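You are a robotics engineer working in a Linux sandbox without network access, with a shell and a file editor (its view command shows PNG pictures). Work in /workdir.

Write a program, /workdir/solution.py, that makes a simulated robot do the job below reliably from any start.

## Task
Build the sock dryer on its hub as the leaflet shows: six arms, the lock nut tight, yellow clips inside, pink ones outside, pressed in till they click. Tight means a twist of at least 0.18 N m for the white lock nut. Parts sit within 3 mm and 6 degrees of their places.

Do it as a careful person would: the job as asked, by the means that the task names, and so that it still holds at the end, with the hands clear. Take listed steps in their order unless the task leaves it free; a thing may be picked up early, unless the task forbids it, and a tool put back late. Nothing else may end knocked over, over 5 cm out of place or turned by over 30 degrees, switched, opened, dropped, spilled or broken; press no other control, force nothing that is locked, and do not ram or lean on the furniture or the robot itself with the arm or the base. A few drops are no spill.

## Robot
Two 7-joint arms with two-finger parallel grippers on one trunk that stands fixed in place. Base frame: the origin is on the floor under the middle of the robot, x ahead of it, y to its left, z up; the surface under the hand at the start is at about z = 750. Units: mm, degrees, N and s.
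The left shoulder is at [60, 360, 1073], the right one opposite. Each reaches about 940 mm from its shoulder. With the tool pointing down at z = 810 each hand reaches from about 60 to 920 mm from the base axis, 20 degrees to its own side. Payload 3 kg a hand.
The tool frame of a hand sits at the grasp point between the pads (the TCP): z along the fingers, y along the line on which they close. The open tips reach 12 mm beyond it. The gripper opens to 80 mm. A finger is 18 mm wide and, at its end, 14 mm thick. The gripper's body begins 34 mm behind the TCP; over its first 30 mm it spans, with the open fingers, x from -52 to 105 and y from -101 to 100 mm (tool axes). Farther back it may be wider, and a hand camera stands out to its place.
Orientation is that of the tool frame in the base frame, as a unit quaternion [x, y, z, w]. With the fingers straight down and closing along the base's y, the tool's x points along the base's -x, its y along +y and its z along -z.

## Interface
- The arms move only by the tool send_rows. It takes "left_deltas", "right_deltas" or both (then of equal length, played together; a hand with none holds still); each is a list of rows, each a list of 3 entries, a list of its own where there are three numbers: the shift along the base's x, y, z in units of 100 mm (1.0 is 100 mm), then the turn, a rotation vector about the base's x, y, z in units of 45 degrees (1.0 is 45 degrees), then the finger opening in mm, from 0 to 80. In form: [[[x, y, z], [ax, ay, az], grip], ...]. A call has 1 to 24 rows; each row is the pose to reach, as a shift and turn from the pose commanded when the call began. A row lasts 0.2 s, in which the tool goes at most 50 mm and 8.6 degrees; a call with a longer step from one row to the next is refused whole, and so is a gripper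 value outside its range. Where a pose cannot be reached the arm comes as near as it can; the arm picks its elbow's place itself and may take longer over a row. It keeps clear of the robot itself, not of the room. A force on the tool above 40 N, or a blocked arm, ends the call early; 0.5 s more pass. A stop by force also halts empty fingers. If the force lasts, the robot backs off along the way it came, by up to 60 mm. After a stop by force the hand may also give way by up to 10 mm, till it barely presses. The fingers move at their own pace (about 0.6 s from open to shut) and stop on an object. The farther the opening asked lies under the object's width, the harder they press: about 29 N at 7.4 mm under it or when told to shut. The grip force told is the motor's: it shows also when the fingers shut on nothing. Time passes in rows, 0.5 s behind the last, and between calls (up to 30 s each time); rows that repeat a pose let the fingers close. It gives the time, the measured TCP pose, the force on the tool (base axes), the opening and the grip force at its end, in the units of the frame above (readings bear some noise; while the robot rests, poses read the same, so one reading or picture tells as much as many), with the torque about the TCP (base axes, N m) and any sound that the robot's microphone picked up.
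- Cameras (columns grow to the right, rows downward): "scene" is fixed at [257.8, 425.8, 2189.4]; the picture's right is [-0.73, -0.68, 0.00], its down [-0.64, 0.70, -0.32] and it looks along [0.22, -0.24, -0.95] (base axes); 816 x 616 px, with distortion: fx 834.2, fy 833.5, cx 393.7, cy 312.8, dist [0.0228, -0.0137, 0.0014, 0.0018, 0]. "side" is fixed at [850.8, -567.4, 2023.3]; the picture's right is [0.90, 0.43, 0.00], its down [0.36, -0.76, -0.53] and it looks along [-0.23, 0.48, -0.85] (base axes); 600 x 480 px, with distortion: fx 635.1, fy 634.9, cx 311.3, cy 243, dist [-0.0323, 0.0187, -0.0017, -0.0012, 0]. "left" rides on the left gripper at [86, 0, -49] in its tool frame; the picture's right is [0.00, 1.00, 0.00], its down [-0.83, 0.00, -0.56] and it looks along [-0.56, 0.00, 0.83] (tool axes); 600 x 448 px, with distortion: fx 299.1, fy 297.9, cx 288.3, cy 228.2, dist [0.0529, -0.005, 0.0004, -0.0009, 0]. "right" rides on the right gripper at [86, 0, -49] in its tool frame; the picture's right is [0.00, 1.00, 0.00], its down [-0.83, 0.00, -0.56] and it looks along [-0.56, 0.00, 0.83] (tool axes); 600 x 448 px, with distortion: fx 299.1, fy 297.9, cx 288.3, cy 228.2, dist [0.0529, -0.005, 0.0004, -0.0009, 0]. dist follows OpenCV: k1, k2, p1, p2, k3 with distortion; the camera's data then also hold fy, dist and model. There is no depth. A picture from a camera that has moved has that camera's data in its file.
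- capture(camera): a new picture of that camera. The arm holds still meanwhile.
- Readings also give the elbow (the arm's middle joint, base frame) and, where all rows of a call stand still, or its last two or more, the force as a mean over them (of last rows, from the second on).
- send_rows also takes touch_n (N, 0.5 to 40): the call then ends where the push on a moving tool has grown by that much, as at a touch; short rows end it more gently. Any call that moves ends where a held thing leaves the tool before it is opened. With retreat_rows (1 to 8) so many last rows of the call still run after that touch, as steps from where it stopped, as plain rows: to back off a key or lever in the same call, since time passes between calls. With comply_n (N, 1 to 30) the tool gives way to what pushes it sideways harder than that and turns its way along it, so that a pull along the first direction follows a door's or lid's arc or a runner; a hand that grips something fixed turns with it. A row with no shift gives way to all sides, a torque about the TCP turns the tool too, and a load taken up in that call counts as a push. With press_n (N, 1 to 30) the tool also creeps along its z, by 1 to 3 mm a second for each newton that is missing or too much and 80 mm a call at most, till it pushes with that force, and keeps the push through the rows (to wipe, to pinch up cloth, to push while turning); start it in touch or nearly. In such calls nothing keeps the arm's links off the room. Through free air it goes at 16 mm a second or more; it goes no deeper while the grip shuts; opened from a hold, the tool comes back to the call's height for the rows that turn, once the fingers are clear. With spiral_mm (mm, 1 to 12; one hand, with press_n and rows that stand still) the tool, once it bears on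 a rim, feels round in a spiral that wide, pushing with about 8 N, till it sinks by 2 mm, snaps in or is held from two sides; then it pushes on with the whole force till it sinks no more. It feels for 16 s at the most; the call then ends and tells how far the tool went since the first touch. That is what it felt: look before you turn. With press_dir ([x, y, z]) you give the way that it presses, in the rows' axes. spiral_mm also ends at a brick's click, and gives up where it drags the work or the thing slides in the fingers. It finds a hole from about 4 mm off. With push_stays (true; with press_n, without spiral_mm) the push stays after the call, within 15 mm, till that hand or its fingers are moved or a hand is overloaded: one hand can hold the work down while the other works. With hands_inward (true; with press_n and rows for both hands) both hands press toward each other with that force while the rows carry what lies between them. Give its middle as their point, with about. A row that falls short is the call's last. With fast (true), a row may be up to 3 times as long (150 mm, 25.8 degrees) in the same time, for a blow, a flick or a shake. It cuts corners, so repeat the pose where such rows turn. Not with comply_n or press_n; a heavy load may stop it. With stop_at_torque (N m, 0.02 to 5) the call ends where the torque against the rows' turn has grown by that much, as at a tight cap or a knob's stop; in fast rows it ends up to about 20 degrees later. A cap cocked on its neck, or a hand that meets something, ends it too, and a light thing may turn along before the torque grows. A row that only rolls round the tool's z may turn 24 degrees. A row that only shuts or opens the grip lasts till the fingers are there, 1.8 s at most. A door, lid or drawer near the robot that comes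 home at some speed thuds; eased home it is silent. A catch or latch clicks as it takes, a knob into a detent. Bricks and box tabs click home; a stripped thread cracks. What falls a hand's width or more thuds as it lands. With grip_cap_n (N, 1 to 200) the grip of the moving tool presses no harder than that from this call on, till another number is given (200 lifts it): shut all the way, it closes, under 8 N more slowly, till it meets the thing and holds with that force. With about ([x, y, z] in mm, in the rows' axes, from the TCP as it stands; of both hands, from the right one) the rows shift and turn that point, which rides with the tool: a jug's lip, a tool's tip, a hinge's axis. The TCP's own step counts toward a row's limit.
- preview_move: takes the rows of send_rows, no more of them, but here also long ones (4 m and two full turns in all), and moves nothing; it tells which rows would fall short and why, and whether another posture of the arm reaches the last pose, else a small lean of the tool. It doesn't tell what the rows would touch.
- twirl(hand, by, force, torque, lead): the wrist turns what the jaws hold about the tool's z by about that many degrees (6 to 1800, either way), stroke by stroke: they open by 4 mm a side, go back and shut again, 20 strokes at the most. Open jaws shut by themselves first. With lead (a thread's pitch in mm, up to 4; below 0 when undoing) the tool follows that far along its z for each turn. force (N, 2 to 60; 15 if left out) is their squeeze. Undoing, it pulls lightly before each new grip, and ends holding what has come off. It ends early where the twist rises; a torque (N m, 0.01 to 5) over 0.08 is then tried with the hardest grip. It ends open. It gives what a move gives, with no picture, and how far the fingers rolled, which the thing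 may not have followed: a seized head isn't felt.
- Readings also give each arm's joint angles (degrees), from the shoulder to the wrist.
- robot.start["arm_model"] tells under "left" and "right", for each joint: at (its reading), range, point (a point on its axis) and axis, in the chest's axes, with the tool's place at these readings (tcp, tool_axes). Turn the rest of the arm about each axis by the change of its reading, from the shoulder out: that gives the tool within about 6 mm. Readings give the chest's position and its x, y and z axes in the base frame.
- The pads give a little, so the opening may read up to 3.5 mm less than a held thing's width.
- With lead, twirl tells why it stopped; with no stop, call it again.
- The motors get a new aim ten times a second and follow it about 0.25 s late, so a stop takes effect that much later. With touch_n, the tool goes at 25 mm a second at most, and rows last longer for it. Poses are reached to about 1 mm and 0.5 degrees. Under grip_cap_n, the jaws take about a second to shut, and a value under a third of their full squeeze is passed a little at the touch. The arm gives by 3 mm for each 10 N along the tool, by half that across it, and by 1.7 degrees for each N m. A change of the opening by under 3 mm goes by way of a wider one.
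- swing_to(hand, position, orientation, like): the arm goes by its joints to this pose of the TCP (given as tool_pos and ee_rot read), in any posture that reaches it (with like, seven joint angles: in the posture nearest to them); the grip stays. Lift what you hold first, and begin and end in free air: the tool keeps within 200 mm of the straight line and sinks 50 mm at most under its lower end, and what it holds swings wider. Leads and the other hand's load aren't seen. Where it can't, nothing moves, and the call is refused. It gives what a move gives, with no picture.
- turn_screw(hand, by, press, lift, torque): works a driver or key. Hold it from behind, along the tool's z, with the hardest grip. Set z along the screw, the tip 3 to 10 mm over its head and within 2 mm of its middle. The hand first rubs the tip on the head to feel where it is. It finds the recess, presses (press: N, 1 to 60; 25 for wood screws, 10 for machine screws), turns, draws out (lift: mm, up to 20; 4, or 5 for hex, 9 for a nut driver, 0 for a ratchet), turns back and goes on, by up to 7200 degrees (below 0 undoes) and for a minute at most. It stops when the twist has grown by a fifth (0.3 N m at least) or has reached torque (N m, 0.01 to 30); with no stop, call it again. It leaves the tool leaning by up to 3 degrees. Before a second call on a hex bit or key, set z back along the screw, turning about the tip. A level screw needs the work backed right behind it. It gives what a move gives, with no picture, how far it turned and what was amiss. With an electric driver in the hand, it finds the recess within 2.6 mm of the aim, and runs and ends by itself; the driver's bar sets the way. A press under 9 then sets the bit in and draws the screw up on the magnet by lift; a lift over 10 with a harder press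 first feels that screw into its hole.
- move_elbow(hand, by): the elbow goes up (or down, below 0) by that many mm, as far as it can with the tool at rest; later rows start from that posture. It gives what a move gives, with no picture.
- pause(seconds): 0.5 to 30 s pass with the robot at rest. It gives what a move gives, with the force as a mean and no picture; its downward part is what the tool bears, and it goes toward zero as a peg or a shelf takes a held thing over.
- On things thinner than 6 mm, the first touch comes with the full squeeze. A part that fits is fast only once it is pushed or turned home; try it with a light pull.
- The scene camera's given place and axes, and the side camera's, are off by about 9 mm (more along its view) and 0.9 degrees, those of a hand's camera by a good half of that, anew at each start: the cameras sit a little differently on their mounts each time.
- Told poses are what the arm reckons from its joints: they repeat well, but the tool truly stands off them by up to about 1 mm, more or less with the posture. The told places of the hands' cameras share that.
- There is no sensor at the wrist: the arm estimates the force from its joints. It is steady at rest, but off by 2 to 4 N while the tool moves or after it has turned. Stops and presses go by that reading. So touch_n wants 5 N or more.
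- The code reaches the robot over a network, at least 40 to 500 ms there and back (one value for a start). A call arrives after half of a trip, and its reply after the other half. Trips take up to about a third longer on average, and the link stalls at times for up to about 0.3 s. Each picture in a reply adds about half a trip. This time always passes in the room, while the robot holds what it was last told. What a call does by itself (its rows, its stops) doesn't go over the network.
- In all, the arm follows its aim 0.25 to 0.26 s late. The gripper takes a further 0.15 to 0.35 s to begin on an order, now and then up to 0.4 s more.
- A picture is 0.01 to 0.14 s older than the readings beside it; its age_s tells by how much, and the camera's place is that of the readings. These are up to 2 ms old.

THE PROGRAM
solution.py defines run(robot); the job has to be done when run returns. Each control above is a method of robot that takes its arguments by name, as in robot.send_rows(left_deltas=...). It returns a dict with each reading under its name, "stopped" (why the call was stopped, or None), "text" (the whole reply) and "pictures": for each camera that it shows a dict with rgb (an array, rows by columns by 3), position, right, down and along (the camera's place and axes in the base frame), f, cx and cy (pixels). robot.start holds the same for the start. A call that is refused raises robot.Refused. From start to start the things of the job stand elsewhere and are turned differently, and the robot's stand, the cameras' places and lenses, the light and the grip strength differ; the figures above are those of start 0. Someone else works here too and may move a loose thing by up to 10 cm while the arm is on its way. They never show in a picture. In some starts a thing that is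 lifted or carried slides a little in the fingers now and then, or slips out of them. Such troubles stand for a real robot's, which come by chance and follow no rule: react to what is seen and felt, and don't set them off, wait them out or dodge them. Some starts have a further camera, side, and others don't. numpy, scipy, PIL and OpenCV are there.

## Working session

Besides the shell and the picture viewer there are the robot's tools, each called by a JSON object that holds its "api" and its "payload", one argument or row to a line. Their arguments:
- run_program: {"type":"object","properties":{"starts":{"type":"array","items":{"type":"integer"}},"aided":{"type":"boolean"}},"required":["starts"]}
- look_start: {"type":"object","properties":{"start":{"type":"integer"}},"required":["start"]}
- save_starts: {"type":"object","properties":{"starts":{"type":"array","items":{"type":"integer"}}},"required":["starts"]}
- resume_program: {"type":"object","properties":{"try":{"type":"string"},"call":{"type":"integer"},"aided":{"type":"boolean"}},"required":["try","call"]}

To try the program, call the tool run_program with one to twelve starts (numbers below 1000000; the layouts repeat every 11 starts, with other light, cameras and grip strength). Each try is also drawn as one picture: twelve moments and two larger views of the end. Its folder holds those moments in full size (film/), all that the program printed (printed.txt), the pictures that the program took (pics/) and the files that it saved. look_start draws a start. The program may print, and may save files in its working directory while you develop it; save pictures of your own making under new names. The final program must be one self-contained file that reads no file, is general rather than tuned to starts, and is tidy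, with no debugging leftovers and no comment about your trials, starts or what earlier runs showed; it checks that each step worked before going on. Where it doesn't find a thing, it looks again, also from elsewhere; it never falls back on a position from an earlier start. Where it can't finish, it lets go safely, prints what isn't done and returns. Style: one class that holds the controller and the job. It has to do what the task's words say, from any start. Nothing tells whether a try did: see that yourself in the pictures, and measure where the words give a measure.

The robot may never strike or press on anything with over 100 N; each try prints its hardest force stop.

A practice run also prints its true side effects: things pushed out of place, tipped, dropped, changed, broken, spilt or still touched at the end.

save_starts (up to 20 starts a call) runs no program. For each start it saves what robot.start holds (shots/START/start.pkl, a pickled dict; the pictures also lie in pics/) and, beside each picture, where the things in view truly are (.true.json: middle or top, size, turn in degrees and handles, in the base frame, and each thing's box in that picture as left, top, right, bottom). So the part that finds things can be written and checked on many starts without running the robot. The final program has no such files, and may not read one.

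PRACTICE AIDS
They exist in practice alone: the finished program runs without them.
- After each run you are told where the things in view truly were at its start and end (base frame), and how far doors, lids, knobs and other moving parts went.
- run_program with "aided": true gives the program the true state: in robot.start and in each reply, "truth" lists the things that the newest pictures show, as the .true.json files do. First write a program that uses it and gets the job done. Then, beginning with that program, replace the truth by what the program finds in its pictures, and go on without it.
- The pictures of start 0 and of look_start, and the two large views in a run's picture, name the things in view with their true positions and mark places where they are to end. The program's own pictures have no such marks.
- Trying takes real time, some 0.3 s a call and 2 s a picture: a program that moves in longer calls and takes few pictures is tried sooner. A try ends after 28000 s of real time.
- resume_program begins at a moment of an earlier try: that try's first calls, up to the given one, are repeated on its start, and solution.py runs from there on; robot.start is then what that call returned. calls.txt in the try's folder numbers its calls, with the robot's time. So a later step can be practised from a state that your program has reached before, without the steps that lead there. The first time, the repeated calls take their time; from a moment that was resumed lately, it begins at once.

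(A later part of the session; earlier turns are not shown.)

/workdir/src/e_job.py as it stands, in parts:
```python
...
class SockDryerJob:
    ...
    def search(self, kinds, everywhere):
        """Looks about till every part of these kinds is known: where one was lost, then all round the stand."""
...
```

{"api": "run_program", "payload": {
  "starts": [2,7,5,4],
  "aided": true
}}

```text
start 2: the program ran to its end; ended at 218 s after 90 calls; force stops 0; side effects: none; picture: runs/010_start2/film.png
truly, at the start (base frame, mm): teal dryer arm middle [553.0, 189.0, 758.0], turned 20.0 degrees; teal dryer arm middle [709.0, 163.0, 758.0], turned -169.0 degrees; teal dryer arm middle [607.0, 328.0, 758.0], turned 25.0 degrees; teal dryer arm middle [838.0, 85.0, 758.0], turned -25.0 degrees; teal dryer arm middle [870.0, 232.0, 758.0], turned -56.0 degrees; teal dryer arm middle [778.0, 358.0, 758.0], turned 88.0 degrees; yellow swivel clip middle [523.0, -291.0, 788.0], turned -1.0 degrees; yellow swivel clip middle [533.0, -334.0, 788.0], turned 10.0 degrees; yellow swivel clip middle [544.0, -378.0, 788.0], turned 21.0 degrees; yellow swivel clip middle [567.0, -280.0, 788.0], turned 2.0 degrees; yellow swivel clip middle [578.0, -323.0, 788.0], turned 13.0 degrees; yellow swivel clip middle [589.0, -367.0, 788.0], turned 24.0 degrees; pink swivel clip middle [678.0, -270.0, 788.0], turned -24.0 degrees; pink swivel clip middle [672.0, -314.0, 788.0], turned -13.0 degrees; pink swivel clip middle [665.0, -359.0, 788.0], turned -2.0 degrees; pink swivel clip middle [724.0, -277.0, 788.0], turned -21.0 degrees
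truly, at the end (base frame, mm): teal dryer arm middle [744.0, -9.0, 836.0], turned 28.0 degrees; teal dryer arm middle [597.0, -91.0, 836.0], turned -151.0 degrees; teal dryer arm middle [669.0, -134.0, 836.0], turned -91.0 degrees; teal dryer arm middle [850.0, 60.0, 758.0], turned -23.0 degrees; teal dryer arm middle [743.0, -93.0, 836.0], turned -31.0 degrees; teal dryer arm middle [672.0, 34.0, 836.0], turned 89.0 degrees; yellow swivel clip middle [523.0, -291.0, 788.0], turned -1.0 degrees; yellow swivel clip middle [533.0, -334.0, 788.0], turned 10.0 degrees; yellow swivel clip middle [544.0, -378.0, 788.0], turned 21.0 degrees; yellow swivel clip middle [567.0, -280.0, 788.0], turned 2.0 degrees; yellow swivel clip middle [578.0, -323.0, 788.0], turned 13.0 degrees; yellow swivel clip middle [589.0, -367.0, 788.0], turned 24.0 degrees; pink swivel clip middle [678.0, -270.0, 788.0], turned -24.0 degrees; pink swivel clip middle [672.0, -314.0, 788.0], turned -13.0 degrees; pink swivel clip middle [665.0, -359.0, 788.0], turned -2.0 degrees; pink swivel clip middle [724.0, -277.0, 788.0], turned -21.0 degrees
0.12] d 112.43 known True
[57 133s]   grip 13.4 26.0 [ 0.5 -0.5  0.5] [ 0.33  0.42 -0.38  0.   -0.    0.1 ]
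[60 138s]   load [ 0.04  0.02 -0.62 -0.03  0.02 -0.16] score 0.78 merit 0.78 0.82
[60 138s]   hub [-0.22 -0.2   0.74] score 0.65 view 0.04
[61 142s]   insert [-0.1  -0.33 -0.01] F [-3.3  2.6  4.3] 
[63 144s]   seen arm [-0.2  -1.16 -0.   -0.79] score 0.86 view 1.0 col 0.98
[63 144s] PLAN arm left [554. 188.] -> [744. -10.] seat site (-24, 0, 11.7) 90 lean 0 twist 0 cost 1 2
[65 149s]   hover [-0.87  0.18 -0.   -0.    0.    0.04] d 111.81 known True
[66 153s]   grip 13.4 25.9 [ 0.9 -1.   1.1] [ 0.44 -0.09 -0.58 -0.06  0.34 -0.07]
[69 158s]   load [-0.53  0.1   0.09  0.08 -0.18  0.05] score 0.74 merit 0.74 0.78
[69 158s]   hub [ 1.09 -0.01 -0.72] score 0.91 view 0.08
[70 162s]   insert [ 0.41 -0.16 -0.11] F [-0.6  0.4  2. ] 
[72 164s]   seen arm [ 0.2  -1.15 -0.   -0.82] score 0.89 view 1.0 col 0.98
[72 164s] PLAN arm left [608. 327.] -> [ 668. -136.] seat site (-24, 0, 11.7) 90 lean 0 twist 0 cost 0 3
[75 172s]   hover [ 0.4   0.49 -0.   -0.   -0.    0.14] d 142.93 known True
[76 176s]   grip 13.4 25.5 [0.  1.7 0.6] [-0.05  0.18 -0.18 -0.34 -0.07 -0.49]
[79 183s]   load [-0.06  0.05 -0.21  0.08 -0.41  0.28] score 0.83 merit 0.83 0.83
[79 183s]   hub [ 0.18 -0.57 -0.95] score 0.65 view 0.59
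[80 187s]   insert [ 0.66  0.66 -0.21] F [ 0.3 -2.2 15.1] 
[82 189s]   seen arm [-0.73 -0.39 -0.   -1.03] score 0.87 view 1.0 col 0.96
[82 189s] PLAN arm left [837.  83.] -> [730.  53.] REST site (-50, 0, 11.7) 90 lean 37 twist 60 cost 178 266
[85 202s]   hover [-0.18 -0.08 -0.13  0.03 -0.   -0.05] d 137.15 known True
[86 206s]   grip 0.0 20.4 [ 2.9 -2.7  0.4] [ 0.71  0.28  0.31 -0.01  0.33 -0.03]
Planning anew: the arm was not gripped as planned.
[88 211s] PLAN arm left [837.  83.] -> [610.  53.] REST site (0, 0, 11.7) 90 lean 44 twist 60 cost 183 268
[90 217s]    again arm [837.  84. 750.   0.   0. -24.] score 0.0 view 0.94 d 131 moved [0.4 0.4]
[90 217s]    found arm [850.  59. 750.   0.   0. -23.] score 0.75 d 142
[90 217s]   hover [ 0.  0.  0.  0.  0. -0.] d inf known False
Planning anew: the arm is not where it was seen.
Planning anew: no arm can be brought to its place.
Planning anew: no arm can be brought to its place.
Planning anew: no arm can be brought to its place.
Planning anew: no arm can be brought to its place.
Planning anew: no arm can be brought to its place.
Planning anew: no arm can be brought to its place.
dev abort at 5 mounted
wall 281 cpu 50

start 7: the program ran to its end; ended at 762 s after 263 calls; force stops 0; side effects: none; picture: runs/010_start7/film.png
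truly, at the start (base frame, mm): teal dryer arm middle [226.0, 202.0, 758.0], turned 129.0 degrees; teal dryer arm middle [371.0, 269.0, 758.0], turned -73.0 degrees; teal dryer arm middle [326.0, 410.0, 758.0], turned 45.0 degrees; teal dryer arm middle [576.0, 295.0, 758.0], turned 9.0 degrees; teal dryer arm middle [580.0, 147.0, 758.0], turned -85.0 degrees; teal dryer arm middle [569.0, 375.0, 758.0], turned 7.0 degrees; yellow swivel clip middle [291.0, -218.0, 788.0], turned -5.0 degrees; yellow swivel clip middle [299.0, -262.0, 788.0], turned 6.0 degrees; yellow swivel clip middle [306.0, -306.0, 788.0], turned 17.0 degrees; yellow swivel clip middle [337.0, -210.0, 788.0], turned -2.0 degrees; yellow swivel clip middle [344.0, -254.0, 788.0], turned 9.0 degrees; yellow swivel clip middle [352.0, -299.0, 788.0], turned 20.0 degrees; pink swivel clip middle [461.0, -166.0, 788.0], turned -22.0 degrees; pink swivel clip middle [456.0, -211.0, 788.0], turned -11.0 degrees; pink swivel clip middle [450.0, -255.0, 788.0], turned 0.0 degrees; pink swivel clip middle [507.0, -171.0, 788.0], turned -19.0 degrees
truly, at the end (base frame, mm): teal dryer arm middle [347.0, 93.0, 836.0], turned 150.0 degrees; teal dryer arm middle [419.0, -34.0, 836.0], turned -91.0 degrees; teal dryer arm middle [346.0, 9.0, 836.0], turned -150.0 degrees; teal dryer arm middle [493.0, 92.0, 836.0], turned 30.0 degrees; teal dryer arm middle [420.0, 134.0, 836.0], turned 90.0 degrees; teal dryer arm middle [493.0, 7.0, 836.0], turned -30.0 degrees; yellow swivel clip middle [493.0, 7.0, 867.0], turned -29.0 degrees; yellow swivel clip middle [347.0, 93.0, 867.0], turned -29.0 degrees; yellow swivel clip middle [419.0, -35.0, 867.0], turned 89.0 degrees; yellow swivel clip middle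 [346.0, 8.0, 867.0], turned 30.0 degrees; yellow swivel clip middle [494.0, 92.0, 867.0], turned 31.0 degrees; yellow swivel clip middle [420.0, 135.0, 867.0], turned 90.0 degrees; pink swivel clip middle [302.0, 119.0, 867.0], turned -30.0 degrees; pink swivel clip middle [538.0, -19.0, 867.0], turned -31.0 degrees; pink swivel clip middle [418.0, -87.0, 867.0], turned 88.0 degrees; pink swivel clip middle [420.0, 187.0, 867.0], turned -90.0 degrees
 179.64] score 0.47 view 1.0 col 0.68
[256 741s]   seen yellow clip [   0.45    0.16    0.   -174.1 ] score 0.43 view 1.0 col 0.64
[256 741s]   seen yellow clip [  0.69   0.04   0.   178.69] score 0.75 view 1.0 col 0.87
[256 741s]   seen pink clip [ 0.45 -0.52  0.   -0.17] score 0.65 view 1.0 col 0.89
[256 741s]   seen pink clip [-0.48 -0.28  0.   -0.8 ] score 0.62 view 1.0 col 0.88
[256 741s]   seen pink clip [  -0.25   -0.11    0.   -178.57] score 0.77 view 1.0 col 0.9
[256 741s]   seen pink clip [  -0.19    0.26    0.   -179.16] score 0.69 view 1.0 col 0.84
[256 741s]   seen pink clip [  0.19   0.1    0.   177.96] score 0.74 view 1.0 col 0.84
[256 741s]   seen pink clip [  0.46  -0.19   0.   177.32] score 0.74 view 1.0 col 0.92
[258 748s]   hub [-0.05  0.3  -1.69] score 0.0 view 0.0
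[259 752s]   grip 11.8 43.1 [-0.4  0.8  0.7] [-0.28  0.22  0.17  0.25 -0.06 -0.15]
[262 756s]   hub [-0.3   0.43 -0.47] score 0.77 view 0.23
[262 756s]   seen arm [-0.06  0.11 -0.    0.24] score 0.66 view 0.46 col 0.88
[262 756s]   seen arm [-0.26  0.13  0.    0.36] score 0.91 view 0.45 col 0.96
[262 756s]   seen arm [ 0.05  0.42 -0.    0.72] score 0.74 view 0.41 col 0.9
[262 756s]   seen arm [-0.29  0.08 -0.    0.59] score 0.55 view 0.39 col 0.85
[262 756s]   seen arm [ 0.08 -0.24 -0.    0.03] score 0.81 view 0.36 col 0.89
[262 756s]   seen arm [-0.76 -0.4  -0.   -0.07] score 0.62 view 0.43 col 0.89
[262 756s]   seen yellow clip [-0.01 -0.19  0.    0.08] score 0.69 view 1.0 col 0.87
[262 756s]   seen yellow clip [ 0.04 -0.11  0.    0.21] score 0.54 view 1.0 col 0.61
[262 756s]   seen yellow clip [-0.49 -0.05  0.    1.06] score 0.71 view 1.0 col 0.83
[262 756s]   seen yellow clip [   0.32    0.04    0.   -176.55] score 0.72 view 1.0 col 0.85
[262 756s]   seen yellow clip [   0.19    0.27    0.   -177.37] score 0.79 view 1.0 col 0.84
[262 756s]   seen yellow clip [  0.53  -0.12   0.   176.71] score 0.65 view 1.0 col 0.83
[262 756s]   seen pink clip [-0.09 -0.07  0.   -2.25] score 0.72 view 1.0 col 0.92
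[262 756s]   seen pink clip [-0.18 -0.17  0.   -0.49] score 0.87 view 1.0 col 0.9
[262 756s]   seen pink clip [  -0.36   -0.22    0.   -178.85] score 0.71 view 1.0 col 0.88
[262 756s]   seen pink clip [   0.36    0.02    0.   -179.07] score 0.75 view 0.99 col 0.91
[262 756s]   seen pink clip [  0.15  -0.13   0.   177.59] score 0.79 view 1.0 col 0.87
[262 756s]   seen pink clip [  0.32   0.23   0.   178.22] score 0.75 view 0.99 col 0.89
The sock dryer is built.
wall 1137 cpu 48

start 5: the program ran to its end; ended at 766 s after 272 calls; force stops 0; side effects: none; picture: runs/010_start5/film.png
truly, at the start (base frame, mm): teal dryer arm middle [552.0, 143.0, 758.0], turned -78.0 degrees; teal dryer arm middle [586.0, 303.0, 758.0], turned -8.0 degrees; teal dryer arm middle [547.0, 253.0, 758.0], turned 5.0 degrees; teal dryer arm middle [472.0, 150.0, 758.0], turned -107.0 degrees; teal dryer arm middle [747.0, 119.0, 758.0], turned 150.0 degrees; teal dryer arm middle [779.0, 239.0, 758.0], turned 94.0 degrees; yellow swivel clip middle [469.0, -286.0, 788.0], turned -5.0 degrees; yellow swivel clip middle [477.0, -330.0, 788.0], turned 6.0 degrees; yellow swivel clip middle [485.0, -375.0, 788.0], turned 17.0 degrees; yellow swivel clip middle [515.0, -278.0, 788.0], turned -2.0 degrees; yellow swivel clip middle [522.0, -323.0, 788.0], turned 9.0 degrees; yellow swivel clip middle [530.0, -367.0, 788.0], turned 20.0 degrees; pink swivel clip middle [608.0, -315.0, 788.0], turned 8.0 degrees; pink swivel clip middle [625.0, -356.0, 788.0], turned 19.0 degrees; pink swivel clip middle [642.0, -398.0, 788.0], turned 30.0 degrees; pink swivel clip middle [650.0, -297.0, 788.0], turned 11.0 degrees
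truly, at the end (base frame, mm): teal dryer arm middle [621.0, -184.0, 836.0], turned -89.0 degrees; teal dryer arm middle [692.0, -141.0, 836.0], turned -29.0 degrees; teal dryer arm middle [692.0, -57.0, 836.0], turned 30.0 degrees; teal dryer arm middle [547.0, -142.0, 836.0], turned -149.0 degrees; teal dryer arm middle [547.0, -58.0, 836.0], turned 150.0 degrees; teal dryer arm middle [619.0, -15.0, 836.0], turned 90.0 degrees; yellow swivel clip middle [546.0, -58.0, 867.0], turned -30.0 degrees; yellow swivel clip middle [693.0, -57.0, 867.0], turned 30.0 degrees; yellow swivel clip middle [619.0, -14.0, 867.0], turned 90.0 degrees; yellow swivel clip middle [693.0, -142.0, 867.0], turned -29.0 degrees; yellow swivel clip middle [546.0, -143.0, 867.0], turned 30.0 degrees; yellow swivel clip middle [621.0, -184.0, 867.0], turned 92.0 degrees; pink swivel clip middle [502.0, -169.0, 867.0], turned 30.0 degrees; pink swivel clip middle [501.0, -32.0, 867.0], turned -30.0 degrees; pink swivel clip middle [622.0, -236.0, 867.0], turned 91.0 degrees; pink swivel clip middle [738.0, -167.0, 867.0], turned -30.0 degrees
 1.0 col 0.69
[264 744s]   seen pink clip [-0.82 -0.64  0.    0.09] score 0.63 view 1.0 col 0.88
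[264 744s]   seen pink clip [ 0.23 -0.03  0.    0.52] score 0.7 view 1.0 col 0.9
[264 744s]   seen pink clip [ 0.26 -0.55  0.    1.31] score 0.6 view 1.0 col 0.85
[264 744s]   seen pink clip [  0.19   0.6    0.   177.92] score 0.66 view 1.0 col 0.82
[264 744s]   seen pink clip [  0.46   0.11   0.   179.46] score 0.62 view 1.0 col 0.88
[264 744s]   seen pink clip [ -0.89   0.27   0.   179.59] score 0.62 view 1.0 col 0.88
[266 751s]   hub [-0.43  0.45 -0.73] score 0.0 view 0.0
[267 755s]   grip 12.1 22.0 [ 1.  -0.3 -1.2] [-0.26  0.63  0.44  0.22 -0.06  0.12]
[270 760s]   hub [-0.47  0.01 -0.03] score 0.81 view 0.23
[270 760s]   seen arm [-0.03  0.52  0.    0.64] score 0.76 view 0.37 col 0.9
[270 760s]   seen arm [-0.19  0.45 -0.   -0.09] score 0.61 view 0.4 col 0.91
[270 760s]   seen arm [ 0.33  0.74 -0.    0.01] score 0.55 view 0.46 col 0.87
[270 760s]   seen arm [-0.01  0.52 -0.    0.4 ] score 0.85 view 0.47 col 0.91
[270 760s]   seen arm [-0.07  0.47 -0.    0.76] score 0.56 view 0.44 col 0.88
[270 760s]   seen arm [-0.12  1.18 -0.    1.36] score 0.57 view 0.41 col 0.88
[270 760s]   seen yellow clip [-0.51  0.3   0.    1.3 ] score 0.83 view 1.0 col 0.88
[270 760s]   seen yellow clip [0.01 0.15 0.   1.04] score 0.67 view 1.0 col 0.86
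[270 760s]   seen yellow clip [ 0.07 -0.29  0.    0.41] score 0.69 view 1.0 col 0.84
[270 760s]   seen yellow clip [ -0.06  -0.14   0.   179.65] score 0.41 view 1.0 col 0.45
[270 760s]   seen yellow clip [ -0.02   0.16   0.   179.87] score 0.66 view 1.0 col 0.79
[270 760s]   seen yellow clip [  -0.07   -0.23    0.   -177.54] score 0.62 view 1.0 col 0.85
[270 760s]   seen pink clip [-0.58  0.43  0.    1.09] score 0.83 view 1.0 col 0.91
[270 760s]   seen pink clip [-0.06  0.33  0.    1.59] score 0.64 view 0.92 col 0.89
[270 760s]   seen pink clip [ 0.03 -0.08  0.    1.39] score 0.7 view 1.0 col 0.88
[270 760s]   seen pink clip [  -0.18   -0.06    0.   -179.46] score 0.76 view 1.0 col 0.82
[270 760s]   seen pink clip [ -0.02  -0.04   0.   178.34] score 0.73 view 1.0 col 0.86
[270 760s]   seen pink clip [  -0.43   -0.18    0.   -176.56] score 0.64 view 0.93 col 0.89
[271 764s] elbow right [[-25.0, -59.0, -0.0, 142.0, 0.0, 97.0, -25.0], [31.0, -71.0, -25.0, 139.0, -25.0, 108.0, 14.0]] [ 10.97 270.11  60.8 ]
[272 766s]   now [-11.9 -59.2  -7.  141.5  -5.9  97.5 -16.5] [0.49 0.36]
Not done: an arm stands a little crooked.
wall 1121 cpu 48

start 4: the program ran to its end; ended at 1286 s after 479 calls; force stops 1, the hardest at 40 N; side effects: none; picture: runs/010_start4/film.png
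truly, at the start (base frame, mm): teal dryer arm middle [521.0, 190.0, 758.0], turned 88.0 degrees; teal dryer arm middle [698.0, 386.0, 758.0], turned -163.0 degrees; teal dryer arm middle [541.0, 327.0, 758.0], turned -43.0 degrees; teal dryer arm middle [718.0, 236.0, 758.0], turned 37.0 degrees; teal dryer arm middle [540.0, 437.0, 758.0], turned 13.0 degrees; teal dryer arm middle [833.0, 381.0, 758.0], turned 106.0 degrees; yellow swivel clip middle [542.0, -185.0, 788.0], turned 0.0 degrees; yellow swivel clip middle [554.0, -228.0, 788.0], turned 11.0 degrees; yellow swivel clip middle [565.0, -272.0, 788.0], turned 22.0 degrees; yellow swivel clip middle [587.0, -173.0, 788.0], turned 3.0 degrees; yellow swivel clip middle [598.0, -217.0, 788.0], turned 14.0 degrees; yellow swivel clip middle [610.0, -260.0, 788.0], turned 25.0 degrees; pink swivel clip middle [670.0, -155.0, 788.0], turned -11.0 degrees; pink swivel clip middle [673.0, -200.0, 788.0], turned 0.0 degrees; pink swivel clip middle [676.0, -245.0, 788.0], turned 11.0 degrees; pink swivel clip middle [716.0, -152.0, 788.0], turned -8.0 degrees
truly, at the end (base frame, mm): teal dryer arm middle [598.0, 93.0, 836.0], turned 149.0 degrees; teal dryer arm middle [596.0, 8.0, 836.0], turned -150.0 degrees; teal dryer arm middle [669.0, -34.0, 836.0], turned -90.0 degrees; teal dryer arm middle [672.0, 134.0, 836.0], turned 89.0 degrees; teal dryer arm middle [742.0, 6.0, 836.0], turned -31.0 degrees; teal dryer arm middle [743.0, 90.0, 836.0], turned 29.0 degrees; yellow swivel clip middle [744.0, 90.0, 867.0], turned 29.0 degrees; yellow swivel clip middle [596.0, 8.0, 867.0], turned 30.0 degrees; yellow swivel clip middle [672.0, 134.0, 867.0], turned 89.0 degrees; yellow swivel clip middle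 [597.0, 93.0, 867.0], turned -31.0 degrees; yellow swivel clip middle [669.0, -35.0, 867.0], turned 90.0 degrees; yellow swivel clip middle [743.0, 6.0, 867.0], turned -31.0 degrees; pink swivel clip middle [553.0, 120.0, 867.0], turned -31.0 degrees; pink swivel clip middle [672.0, 186.0, 867.0], turned 90.0 degrees; pink swivel clip middle [669.0, -87.0, 867.0], turned 90.0 degrees; pink swivel clip middle [789.0, 116.0, 867.0], turned 30.0 degrees
7. -203.  750.] [0, 0, 1, 0]
[386 1099s] look [ 784. -194.  750.] [0, 0, 1, 0]
[388 1102s] look [924. -42. 750.] [0, 0, 1, 0]
[390 1106s] look [924. 143. 750.] [0, 0, 1, 0]
[393 1116s] look [784. 295. 750.] [0, 0, 1, 0]
[395 1119s] look [577. 304. 750.] [0, 0, 1, 0]
[397 1122s] look [425. 164. 750.] [0, 0, 1, 0]
[399 1125s] look [670.  50. 828.] [0, 0, 1, 0]
[401 1128s] look [400. 435. 750.] [0, 0, 1, 0]
[403 1133s] look [629. 519. 750.] [0, 0, 1, 0]
[405 1136s] look [868. 476. 750.] [0, 0, 1, 0]
[407 1141s] look [ 868. -376.  750.] [0, 0, 1, 0]
[410 1150s] look [ 629. -418.  750.] [0, 0, 1, 0]
[412 1153s] look [ 400. -335.  750.] [0, 0, 1, 0]
Planning anew: no further yellow clip was found.
[414 1156s] look [425. -64. 750.] [0, 0, 1, 0]
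[416 1159s] look [ 577. -203.  750.] [0, 0, 1, 0]
[418 1162s] look [ 784. -194.  750.] [0, 0, 1, 0]
[420 1166s] look [924. -42. 750.] [0, 0, 1, 0]
[422 1170s] look [924. 143. 750.] [0, 0, 1, 0]
[425 1179s] look [784. 295. 750.] [0, 0, 1, 0]
[427 1183s] look [577. 304. 750.] [0, 0, 1, 0]
[429 1186s] look [425. 164. 750.] [0, 0, 1, 0]
[431 1189s] look [670.  50. 828.] [0, 0, 1, 0]
[433 1192s] look [400. 435. 750.] [0, 0, 1, 0]
[435 1196s] look [629. 519. 750.] [0, 0, 1, 0]
[437 1199s] look [868. 476. 750.] [0, 0, 1, 0]
[439 1203s] look [ 868. -376.  750.] [0, 0, 1, 0]
[440 1208s] elbow left [[-25.0, -59.0, -0.0, 142.0, 0.0, 97.0, -25.0], [10.0, -63.0, -17.0, 141.0, -16.0, 101.0, -1.0]] [  35.12 -163.07   23.28]
[441 1210s]   now [-12.4 -59.3  -6.8 141.5  -5.9  97.5 -16.4] [0.32 0.36]
[443 1213s] look [ 629. -418.  750.] [0, 0, 1, 0]
[445 1217s] look [ 400. -335.  750.] [0, 0, 1, 0]
Planning anew: no further yellow clip was found.
[447 1220s] look [425. -64. 750.] [0, 0, 1, 0]
[449 1224s] look [ 577. -203.  750.] [0, 0, 1, 0]
[451 1227s] look [ 784. -194.  750.] [0, 0, 1, 0]
[453 1230s] look [924. -42. 750.] [0, 0, 1, 0]
[455 1234s] look [924. 143. 750.] [0, 0, 1, 0]
[458 1244s] look [784. 295. 750.] [0, 0, 1, 0]
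[460 1248s] look [577. 304. 750.] [0, 0, 1, 0]
[462 1251s] look [425. 164. 750.] [0, 0, 1, 0]
[464 1254s] look [670.  50. 828.] [0, 0, 1, 0]
[466 1257s] look [400. 435. 750.] [0, 0, 1, 0]
[468 1262s] look [629. 519. 750.] [0, 0, 1, 0]
[470 1266s] look [868. 476. 750.] [0, 0, 1, 0]
[472 1270s] look [ 868. -376.  750.] [0, 0, 1, 0]
[475 1279s] look [ 629. -418.  750.] [0, 0, 1, 0]
[477 1282s] look [ 400. -335.  750.] [0, 0, 1, 0]
Planning anew: no further yellow clip was found.
dev abort at 18 mounted
wall 1728 cpu 74
```

```bash
cd /workdir; cat > dev/brief.sh <<'EOF'
#!/bin/bash
# brief.sh RUN : the notable lines of a run
for d in "$@"; do echo "== $d"; grep -E "Planning anew|Not done|is built|abort|Traceback|Error|REST|twist [1-9]|since the first|twirl:|40 N|thud|crack|elbow|wall|blocked|left the" $d/printed.txt | cut -c1-${W:-170} | uniq; done
EOF
chmod +x dev/brief.sh; dev/brief.sh runs/010_start{7,5,4}
```

```text
== runs/010_start7
[1 3s] elbow left [[-26.0, -59.0, -0.0, 142.0, -0.0, 97.0, -26.0], [0.0, -61.0, -13.0, 141.0, -12.0, 99.0, -8.0]] [  32.59 -116.31   11.4 ]
[18 40s] elbow right [[-25.0, -59.0, -0.0, 142.0, -0.0, 97.0, -25.0], [7.0, -63.0, -16.0, 141.0, -14.0, 100.0, -4.0]] [ 35.09 148.94  19.51]
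[29 70s] elbow left [[-3.0, -28.0, -0.0, 161.0, -0.0, 47.0, -153.0], [44.0, -40.0, -50.0, 158.0, -36.0, 56.0, -125.0]] [  -1.59 -161.51   41.67]
[80 180s] PLAN arm left [580. 146.] -> [420. 135.] seat site (-24, 0, 11.7) 90 lean 24 twist 45 cost 114 116
[94 217s] elbow left [[-26.0, -59.0, -0.0, 142.0, -0.0, 97.0, -26.0], [8.0, -63.0, -17.0, 141.0, -15.0, 100.0, -2.0]] [  35.43 -155.84   21.47]
    [103] twirl:  | fingers rolled: 720.0 | strokes: 6
    [106] twirl:  | fingers rolled: 720.0 | strokes: 6
    [109] twirl:  | fingers rolled: 720.0 | strokes: 6
Planning anew: the lock nut is not yet tight.
    [115] twirl: the twist at the wrist rose to the torque asked for | fingers rolled: 71.0 | strokes: 3
    [202] send_rows: stopped in row 3 (right hand): it sank and bears again, or is held from two sides | the right tool went since the first touch: [-0.7, -2.5, -8.7] | h
The sock dryer is built.
wall 1137 cpu 48
== runs/010_start5
[16 38s] elbow left [[-25.0, -59.0, -0.0, 142.0, 0.0, 97.0, -25.0], [11.0, -64.0, -18.0, 141.0, -17.0, 101.0, -0.0]] [  34.47 -171.77   25.43]
[30 68s] PLAN arm left [746. 118.] -> [546. -58.] seat site (-24, 0, 11.7) 90 lean 0 twist 30 cost 53 53
[31 75s] elbow right [[-25.0, -59.0, -0.0, 142.0, 0.0, 97.0, -25.0], [10.0, -63.0, -17.0, 141.0, -16.0, 101.0, -1.0]] [ 34.62 163.78  22.91]
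[89 202s] PLAN lock nut left [783.  14.] -> [560.   3.] REST site (0, 0, 15) 120 lean 17 twist 12 cost 82 163
[95 221s] elbow left [[33.0, 29.0, 0.0, 108.0, 14.0, 49.0, -127.0], [-15.0, 45.0, 54.0, 107.0, -31.0, 53.0, -99.0]] [ -77.42 -127.19   47.06]
    [107] twirl:  | fingers rolled: 720.0 | strokes: 5
Planning anew: the lock nut is not yet tight.
    [114] twirl:  | fingers rolled: 720.0 | strokes: 5
Planning anew: the lock nut is not yet tight.
    [120] twirl:  | fingers rolled: 720.0 | strokes: 5
Planning anew: the lock nut is not yet tight.
    [127] twirl: the twist at the wrist rose to the torque asked for | fingers rolled: 32.0 | strokes: 2
[271 764s] elbow right [[-25.0, -59.0, -0.0, 142.0, 0.0, 97.0, -25.0], [31.0, -71.0, -25.0, 139.0, -25.0, 108.0, 14.0]] [ 10.97 270.11  60.8 ]
Not done: an arm stands a little crooked.
wall 1121 cpu 48
== runs/010_start4
[17 43s] elbow right [[-25.0, -59.0, 0.0, 142.0, 0.0, 97.0, -25.0], [5.0, -62.0, -15.0, 141.0, -14.0, 100.0, -5.0]] [ 34.93 138.84  17.02]
[23 60s] elbow left [[27.0, 26.0, 0.0, 100.0, 0.0, 54.0, -3.0], [74.0, 42.0, -57.0, 98.0, 40.0, 63.0, -26.0]] [ 55.79 118.82  41.82]
[31 75s] PLAN arm left [520. 192.] -> [597.  94.] seat site (26, 0, 11.7) 90 lean 0 twist 15 cost 53 55
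    [86] send_rows: stopped in row 3 (left hand): the force on the tool passed its limit at 40 N (the readings are from after the stop) | 
[89 216s] PLAN lock nut right [ 883. -252.] -> [550.  50.] REST site (0, 0, 15) 105 lean 24 twist 0 cost 43 124
[90 225s] elbow left [[-25.0, -59.0, -0.0, 142.0, 0.0, 97.0, -25.0], [8.0, -63.0, -17.0, 141.0, -15.0, 101.0, -2.0]] [  35.71 -157.23   22.23]
    [107] twirl:  | fingers rolled: 720.0 | strokes: 5
    [110] twirl:  | fingers rolled: 720.0 | strokes: 6
    [113] twirl:  | fingers rolled: 720.0 | strokes: 5
    [116] twirl: the twist at the wrist rose to the torque asked for | fingers rolled: 267.0 | strokes: 5
[131 521s] elbow right [[-25.0, -59.0, 0.0, 142.0, 0.0, 97.0, -25.0], [3.0, -62.0, -15.0, 141.0, -13.0, 100.0, -6.0]] [ 35.11 131.68  15.98]
[224 763s] elbow left [[21.0, 43.0, -0.0, 84.0, -29.0, 41.0, 71.0], [-118.0, -62.0, 123.0, 83.0, 40.0, 44.0, 35.0]] [ 57.91 135.17  65.03]
[230 777s] elbow left [[-25.0, -59.0, -0.0, 142.0, 0.0, 97.0, -25.0], [-138.0, 75.0, 152.0, 138.0, -29.0, 112.0, 22.0]] [ -15.49 -317.16   84.7 ]
    [231] move_elbow:  | left hand out of reach, approached as far as the arm can: row 1
Planning anew: the yellow clip does not sit in its place.
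[288 911s] elbow left [[-25.0, -59.0, -0.0, 142.0, 0.0, 97.0, -25.0], [-137.0, 76.0, 152.0, 138.0, -29.0, 113.0, 23.0]] [ -18.94 -321.85   87.34]
    [289] move_elbow:  | left hand out of reach, approached as far as the arm can: row 1
[295 929s] elbow left [[10.0, 31.0, 0.0, 102.0, 14.0, 29.0, -31.0], [-39.0, 50.0, 57.0, 98.0, -51.0, 40.0, 8.0]] [ -23.6  -155.14   58.22]
Planning anew: no further yellow clip was found.
[440 1208s] elbow left [[-25.0, -59.0, -0.0, 142.0, 0.0, 97.0, -25.0], [10.0, -63.0, -17.0, 141.0, -16.0, 101.0, -1.0]] [  35.12 -163.07   23.28]
Planning anew: no further yellow clip was found.
dev abort at 18 mounted
wall 1728 cpu 74
```

View /workdir/runs/010_start7/film.png

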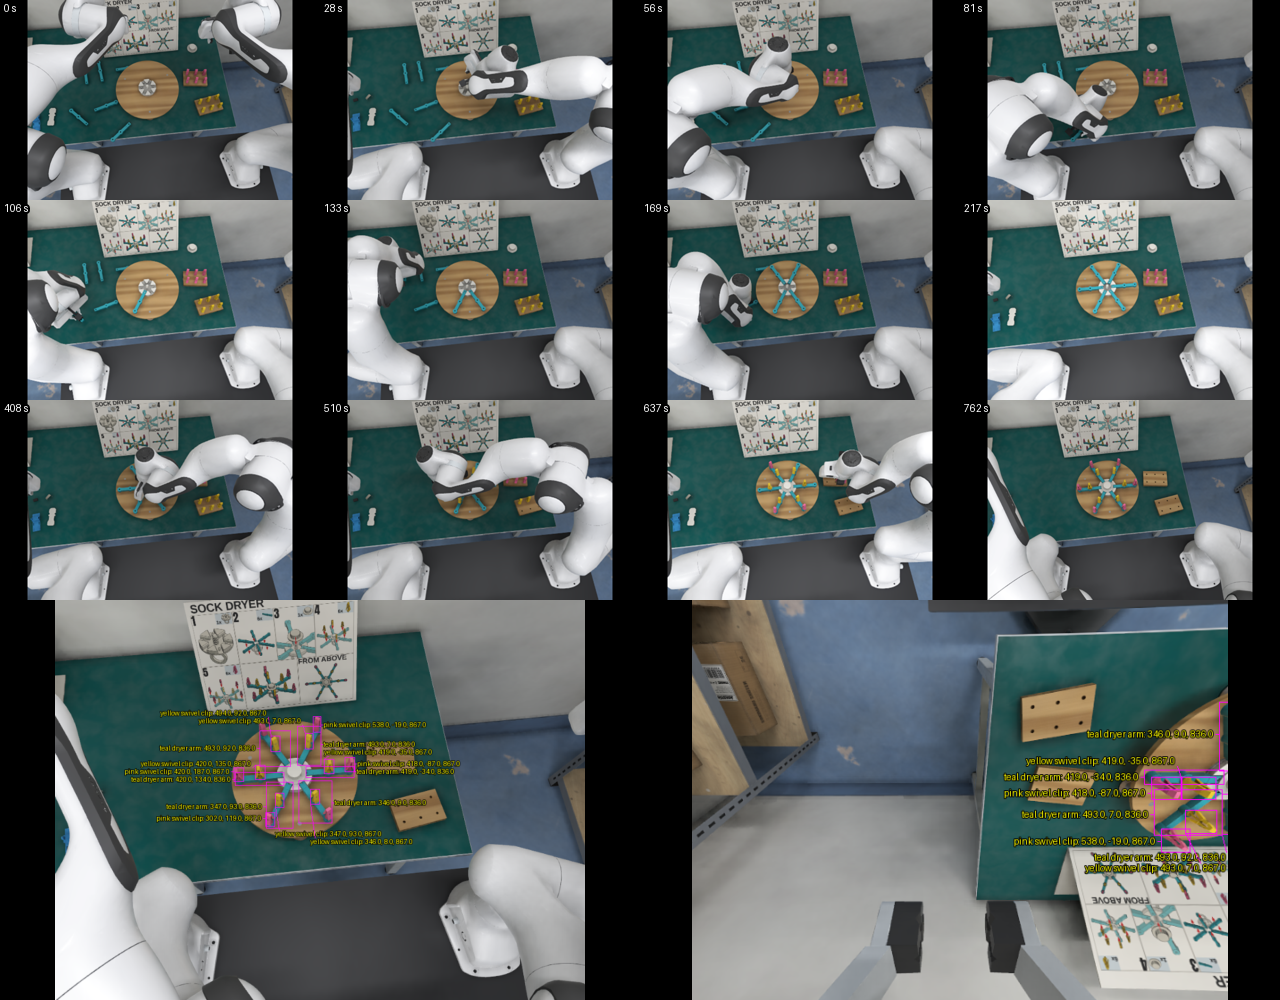

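```bash
cd /workdir && awk -F'[][ ]+' '$2>=76 && $2<=90' runs/010_start4/printed.txt | cut -c1-200; echo; grep -E "seen lock|  twirl" runs/010_start{7,5,4}/printed.txt | cut -c16-200; echo; grep -B3 "does not sit" runs/010_start4/printed.txt | cut -c1-200
```

```text
[76 191s]   insert [0.52 0.37 0.25] F [-2.3  0.7  7.5] 
[78 193s]   seen arm [-0.27 -1.53  0.   -0.91] score 0.88 view 1.0 col 0.98
[78 193s] PLAN arm left [832. 383.] -> [744.  92.] seat site (-24, 0, 11.7) 90 lean 0 twist 0 cost 4 6
[80 196s]   hover [-0.53  0.58  0.   -0.    0.   -0.27] d 111.84 known True
[81 201s]   grip 13.4 28.5 [-1.8 -0.6  0.5] [-0.6  -0.41  0.41  0.07  0.09 -0.  ]
[84 207s]   load [ 0.7   0.11 -0.59  0.14 -0.02  0.06] score 0.74 merit 0.68 0.72
[84 207s]   hub [-0. -0. -1.] score 0.0 view 0.02
[85 211s]   insert [ 0.65  0.11 -0.12] F [-1.2 -2.2  2.7] 
    [86] send_rows: stopped in row 3 (left hand): the force on the tool passed its limit at 40 N (the readings are from after the stop) | 
[87 213s]   seen arm [ 0.55 -1.41 -0.   -0.94] score 0.75 view 0.92 col 0.96
[89 216s]   hub [-0.03  0.23 -0.36] score 0.7 view 0.52
[89 216s]   seen arm [ 0.17 -0.67  0.   -0.61] score 0.7 view 0.94 col 0.93
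[89 216s]   seen arm [ 0.63 -1.   -0.   -0.5 ] score 0.89 view 1.0 col 0.98
[89 216s]   seen arm [ 0.09 -0.97  0.   -0.33] score 0.73 view 0.94 col 0.94
[89 216s]   seen arm [-0.19 -0.21  0.   -0.41] score 0.68 view 0.94 col 0.91
[89 216s]   seen arm [ 0.07  0.17 -0.   -0.54] score 0.75 view 1.0 col 0.95
[89 216s]   seen arm [-0.15 -0.85 -0.   -0.87] score 0.67 view 0.93 col 0.91
[89 216s] PLAN lock nut right [ 883. -252.] -> [550.  50.] REST site (0, 0, 15) 105 lean 24 twist 0 cost 43 124
[90 225s] elbow left [[-25.0, -59.0, -0.0, 142.0, 0.0, 97.0, -25.0], [8.0, -63.0, -17.0, 141.0, -15.0, 101.0, -2.0]] [  35.71 -157.23   22.23]

/printed.txt:[103 292s]   twirl [419.9  48.9 874.8] 54.6 [ 0.1  1.4 -1.6] [ 26.6  17.7  21.5 129.8 -12.8  32.2  -2. ] 
/printed.txt:[104 292s]   seen lock nut [-0.05 -0.1  -6.    0.  ] score 0.59 view 1.0 col 0.98
/printed.txt:[106 350s]   twirl [420.2  49.8 865.1] 54.6 [ 0.4 -0.4 -1.7] [ 26.7  19.9  21.5 127.6 -12.   35.1  -2.6] 
/printed.txt:[107 350s]   seen lock nut [ -0.16   0.22 -10.85  -0.  ] score 0.57 view 0.99 col 0.96
/printed.txt:[109 408s]   twirl [419.9  50.  862.4] 54.6 [0.  1.2 1.1] [ 27.1  20.1  21.1 128.  -12.9  34.   -1.7] 
/printed.txt:[110 408s]   seen lock nut [ -0.52  -0.03 -16.07   0.  ] score 0.5 view 1.0 col 0.97
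/printed.txt:[113 414s]   seen lock nut [ -0.83  -0.19 -15.39  -0.  ] score 0.6 view 1.0 col 0.98
/printed.txt:[115 435s]   twirl [421.7  51.2 861.4] 55.0 [0.9 2.4 0.8] [ 33.1  20.1  15.1 126.8  -8.5  35.3  18.9] 
/printed.txt:[116 435s]   seen lock nut [ -0.08   0.18 -16.21   0.  ] score 0.64 view 1.0 col 0.98
/printed.txt:[107 296s]   twirl [ 619.3  -100.7   874.06] 54.6 [ 1.  -1.3  0.6] [  19.    47.8   27.2   81.6  -23.7   56.5 -114.5] 
/printed.txt:[108 296s]   seen lock nut [-0.16 -0.46 -6.28  0.  ] score 0.43 view 1.0 col 0.58
/printed.txt:[112 305s]   seen lock nut [ 0.31  0.26 -6.61  0.  ] score 0.83 view 1.0 col 0.98
/printed.txt:[114 355s]   twirl [ 619.6  -100.6   867.36] 54.2 [ 0.2 -0.7  0.8] [  16.2   49.9   31.4   81.1  -28.8   57.3 -127.3] 
/printed.txt:[115 355s]   seen lock nut [ -0.24  -0.47 -11.53  -0.  ] score 0.31 view 0.99 col 0.52
/printed.txt:[118 363s]   seen lock nut [  0.49  -0.29 -11.25   0.  ] score 0.78 view 1.0 col 0.98
/printed.txt:[120 414s]   twirl [ 619.3  -100.6   862.46] 54.2 [-0.2  0.1  1.7] [  12.3   51.9   36.6   81.7  -33.9   57.1 -154.8] 
/printed.txt:[121 414s]   seen lock nut [ -0.61   0.15 -16.23  -0.  ] score 0.37 view 1.0 col 0.53
/printed.txt:[125 423s]   seen lock nut [  0.09   0.22 -15.99   0.  ] score 0.75 view 1.0 col 0.98
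/printed.txt:[127 443s]   twirl [ 619.   -100.    861.96] 53.8 [ 0.1  0.1 -0.1] [ 29.1  46.   13.5  82.3 -12.1  53.3 -19. ] 
/printed.txt:[128 443s]   seen lock nut [  0.47  -0.18 -16.52   0.  ] score 0.64 view 1.0 col 0.85
/printed.txt:[107 309s]   twirl [670.    49.9  871.31] 54.6 [-2.7  3.1  1.2] [32.5 46.3  1.7 78.8 -0.5 55.  50. ] 
/printed.txt:[108 309s]   seen lock nut [ 0.28 -0.01 -6.12  0.  ] score 0.65 view 1.0 col 0.98
/printed.txt:[110 377s]   twirl [670.    49.4  866.61] 55.2 [ 1.8 -2.4  0.3] [ 29.7  47.    5.3  78.5  -3.5  55.1 -34.8] 
/printed.txt:[111 377s]   seen lock nut [ -0.37  -0.01 -10.87  -0.  ] score 0.6 view 1.0 col 0.97
/printed.txt:[113 426s]   twirl [668.7   50.3  860.41] 54.0 [-3.3  1.5  0.8] [36.3 47.  -3.2 79.4  3.1 53.5 48.5] 
/printed.txt:[114 426s]   seen lock nut [  0.73   0.06 -16.42  -0.  ] score 0.7 view 0.99 col 0.98
/printed.txt:[116 481s]   twirl [669.6   50.2  860.31] 54.4 [ 2.6 -0.2 -1.1] [ 49.   49.2 -20.4  78.7  18.7  55.3 -14.1] 
/printed.txt:[117 481s]   seen lock nut [ -0.02   0.61 -16.45  -0.  ] score 0.68 view 1.0 col 0.97

[279 893s]   seen yellow clip [-0.2   0.13  0.    2.69] score 0.71 view 1.0 col 0.85
[279 893s]   seen yellow clip [  0.1   -0.19   0.   178.66] score 0.68 view 1.0 col 0.85
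[279 893s]   seen yellow clip [   0.2     0.26    0.   -179.16] score 0.28 view 1.0 col 0.34
Planning anew: the yellow clip does not sit in its place.
```

```bash
cd /workdir && cat > dev/insp.py <<'EOF'
import re,sys,collections
import numpy as np
for d in sys.argv[1:]:
    G=collections.defaultdict(list)
    for l in open(d+'/printed.txt'):
        m=re.match(r'\[(\d+) ',l)
        if m: G[int(m[1])].append(l)
    print('==',d); last=0
    for k,L in G.items():
        A=[l for l in L if 'seen arm' in l]
        if len(A)>3:
            f=lambda l:np.array(re.search(r'[a-z] \[(.*?)\]',l)[1].split(),float)
            h=[l for l in L if ' hub ' in l][0]; n=sum('  grip' in l for j in range(last,k) for l in G.get(j,[])); last=k
            print(k,'grips',n,'hub',f(h),h.split('score')[1].strip(),' | '.join('%.1f(%s)'%(f(l)[1]+np.radians(f(l)[3])*52,l.split('score ')[1][1:4].strip()) for l in A))
EOF
python3 dev/insp.py runs/010_start{7,5,4}; grep -h -E "  insert" runs/010_start5/printed.txt | cut -c1-100
```

```text
== runs/010_start7
93 grips 6 hub [ 0.02 -0.11  0.4 ] 0.76 view 0.52 -1.8(.75) | -1.8(.79) | -2.4(.91) | -2.7(.72) | -3.2(.71) | -1.5(.75)
119 grips 2 hub [0.3  0.48 1.2 ] 0.78 view 0.23 1.0(.67) | 0.9(.74) | 1.1(.64) | 1.7(.64) | -1.5(.84) | -1.0(.59)
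175 grips 6 hub [0.1  0.61 1.24] 0.73 view 0.28 0.6(.6) | 0.6(.75) | 0.7(.61) | 1.2(.6) | -1.8(.82) | -1.3(.6)
236 grips 6 hub [-0.1  -0.14  0.09] 0.81 view 0.23 2.2(.77) | 3.7(.73) | 2.2(.67) | 2.5(.64) | -0.3(.65) | -0.1(.69)
242 grips 1 hub [-0.38  0.46 -1.  ] 0.77 view 0.22 2.1(.57) | 2.4(.71) | 1.7(.62) | 2.1(.7) | -0.6(.76) | -0.2(.65)
256 grips 3 hub [-0.05  0.3  -0.69] 0.81 view 0.28 -0.2(.68) | 0.3(.63) | 0.4(.71) | 0.0(.64) | -1.9(.67) | -1.3(.75)
262 grips 1 hub [-0.3   0.43 -0.47] 0.77 view 0.23 0.3(.66) | 0.5(.91) | 1.1(.74) | 0.6(.55) | -0.2(.81) | -0.5(.62)
== runs/010_start5
89 grips 6 hub [ 0.47 -0.1  -1.05] 0.75 view 0.51 0.9(.7) | -1.0(.79) | 0.0(.75) | 0.6(.79) | -1.8(.88) | -0.1(.75)
131 grips 5 hub [-0.29 -0.06  1.08] 0.82 view 0.22 1.1(.83) | -0.5(.81) | -0.2(.73) | 0.3(.68) | 0.4(.72) | 1.1(.72)
188 grips 6 hub [-0.1   0.22  0.94] 0.8 view 0.22 0.9(.77) | -0.3(.67) | -0.2(.63) | 0.1(.84) | -0.0(.63) | 0.7(.62)
248 grips 6 hub [-0.14  0.14  0.81] 0.78 view 0.22 2.5(.77) | 0.7(.6) | 1.1(.55) | 1.3(.81) | 1.6(.59) | 2.4(.58)
254 grips 1 hub [-0.12 -0.06  0.63] 0.83 view 0.22 2.2(.67) | 0.7(.68) | 0.9(.6) | 1.0(.72) | 1.5(.65) | 2.1(.66)
264 grips 2 hub [-0.43  0.45  0.27] 0.82 view 0.22 2.1(.62) | -0.3(.59) | 0.2(.67) | 0.0(.67) | 1.0(.76) | 1.8(.68)
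270 grips 1 hub [-0.47  0.01 -0.03] 0.81 view 0.23 1.1(.76) | 0.4(.61) | 0.7(.55) | 0.9(.85) | 1.2(.56) | 2.4(.57)
== runs/010_start4
89 grips 6 hub [-0.03  0.23 -0.36] 0.7 view 0.52 -1.2(.7) | -1.5(.89) | -1.3(.73) | -0.6(.68) | -0.3(.75) | -1.6(.67)
120 grips 2 hub [ 0.11 -0.16  1.11] 0.75 view 0.33 2.0(.71) | 2.6(.7) | 0.7(.8) | 2.9(.7) | 1.3(.8) | 1.1(.72)
126 grips 1 hub [ 0.02 -0.01 -0.05] 0.76 view 0.22 2.2(.9) | 2.4(.69) | 0.5(.74) | 3.1(.83) | 1.7(.79) | 1.7(.64)
142 grips 3 hub [-0.13 -0.05 -0.69] 0.9 view 0.23 0.3(.75) | 0.6(.79) | -0.7(.78) | 1.2(.71) | 0.0(.74) | 0.2(.75)
200 grips 6 hub [ 0.3  -0.46 -1.31] 0.77 view 0.28 2.6(.83) | 2.7(.73) | 1.1(.67) | 3.2(.86) | 1.8(.67) | 2.0(.68)
262 grips 6 hub [ 0.16 -0.44 -1.07] 0.86 view 0.22 2.6(.63) | 2.2(.61) | 1.1(.75) | 2.2(.67) | 1.6(.74) | 1.4(.62)
268 grips 1 hub [-0.08 -0.48 -1.27] 0.73 view 0.22 0.1(.83) | 1.8(.57) | 0.4(.7) | 2.5(.77) | 1.3(.75) | 1.5(.63)
279 grips 2 hub [ 0.23 -0.   -1.82] 0.78 view 0.23 1.5(.57) | 2.2(.77) | 1.5(.57) | 1.7(.59) | 2.8(.86) | 3.0(.56)
281 grips 0 hub [ 0.19 -0.18 -0.69] 0.76 view 0.27 -1.0(.59) | -0.4(.79) | -0.7(.57) | -1.2(.62) | 0.0(.56) | 0.3(.57)
[39 94s]   insert [ 0.53  0.31 -0.07] F [-0.1  0.7  5.4] 
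[48 114s]   insert [ 0.23  0.06 -0.19] F [-2.4  0.8  2.2] 
[57 134s]   insert [ 0.41 -0.5  -0.23] F [ 1.  -0.8  5.5] 
[66 154s]   insert [ 0.75  0.37 -0.16] F [-4.   2.4  7.8] 
[75 173s]   insert [-0.09  0.05 -0.19] F [-2.2  0.2  7.5] 
[85 196s]   insert [ 0.21  0.06 -0.2 ] F [-1.4  1.1  4.5] 
[98 226s]   insert [ 0.94 -0.06  2.67] F [-5.   3.5  7.7] 
[106 242s]   insert [-0.16 -0.35 -1.  ] F [ 0.  -1.5  0.1] 
[139 472s]   insert [-0.17 -0.03 -0.09] F [-3.  -0.8  8.3] snap
[148 491s]   insert [-0.03  0.31  0.12] F [-2.1 -0.8  6.1] snap
[157 511s]   insert [ 0.1  -0.48  0.21] F [-0.6 -1.8  3.3] snap
[166 532s]   insert [ 0.2  -0.07  0.15] F [-1.1 -1.6  5.4] snap
[175 553s]   insert [-0.29  0.01  0.17] F [-2.  -0.9  3.4] snap
[184 573s]   insert [0.07 0.29 0.21] F [-2.9 -2.7  6. ] snap
[195 600s]   insert [-0.09 -0.    0.83] F [-3.5  0.1  3.9] snap
[204 620s]   insert [0.14 0.16 0.59] F [-2.6 -1.8 10.3] snap
[213 640s]   insert [ 0.24 -0.13  0.36] F [-0.7  0.1  5.5] snap
[222 660s]   insert [-0.01 -0.21  0.38] F [-1.2 -0.6  3.4] snap
[235 683s]   insert [ 0.24 -0.06  0.22] F [-3.1  2.3  4.8] snap
[244 702s]   insert [0.7  0.18 0.04] F [-1.4 -2.1 11.9] snap
```

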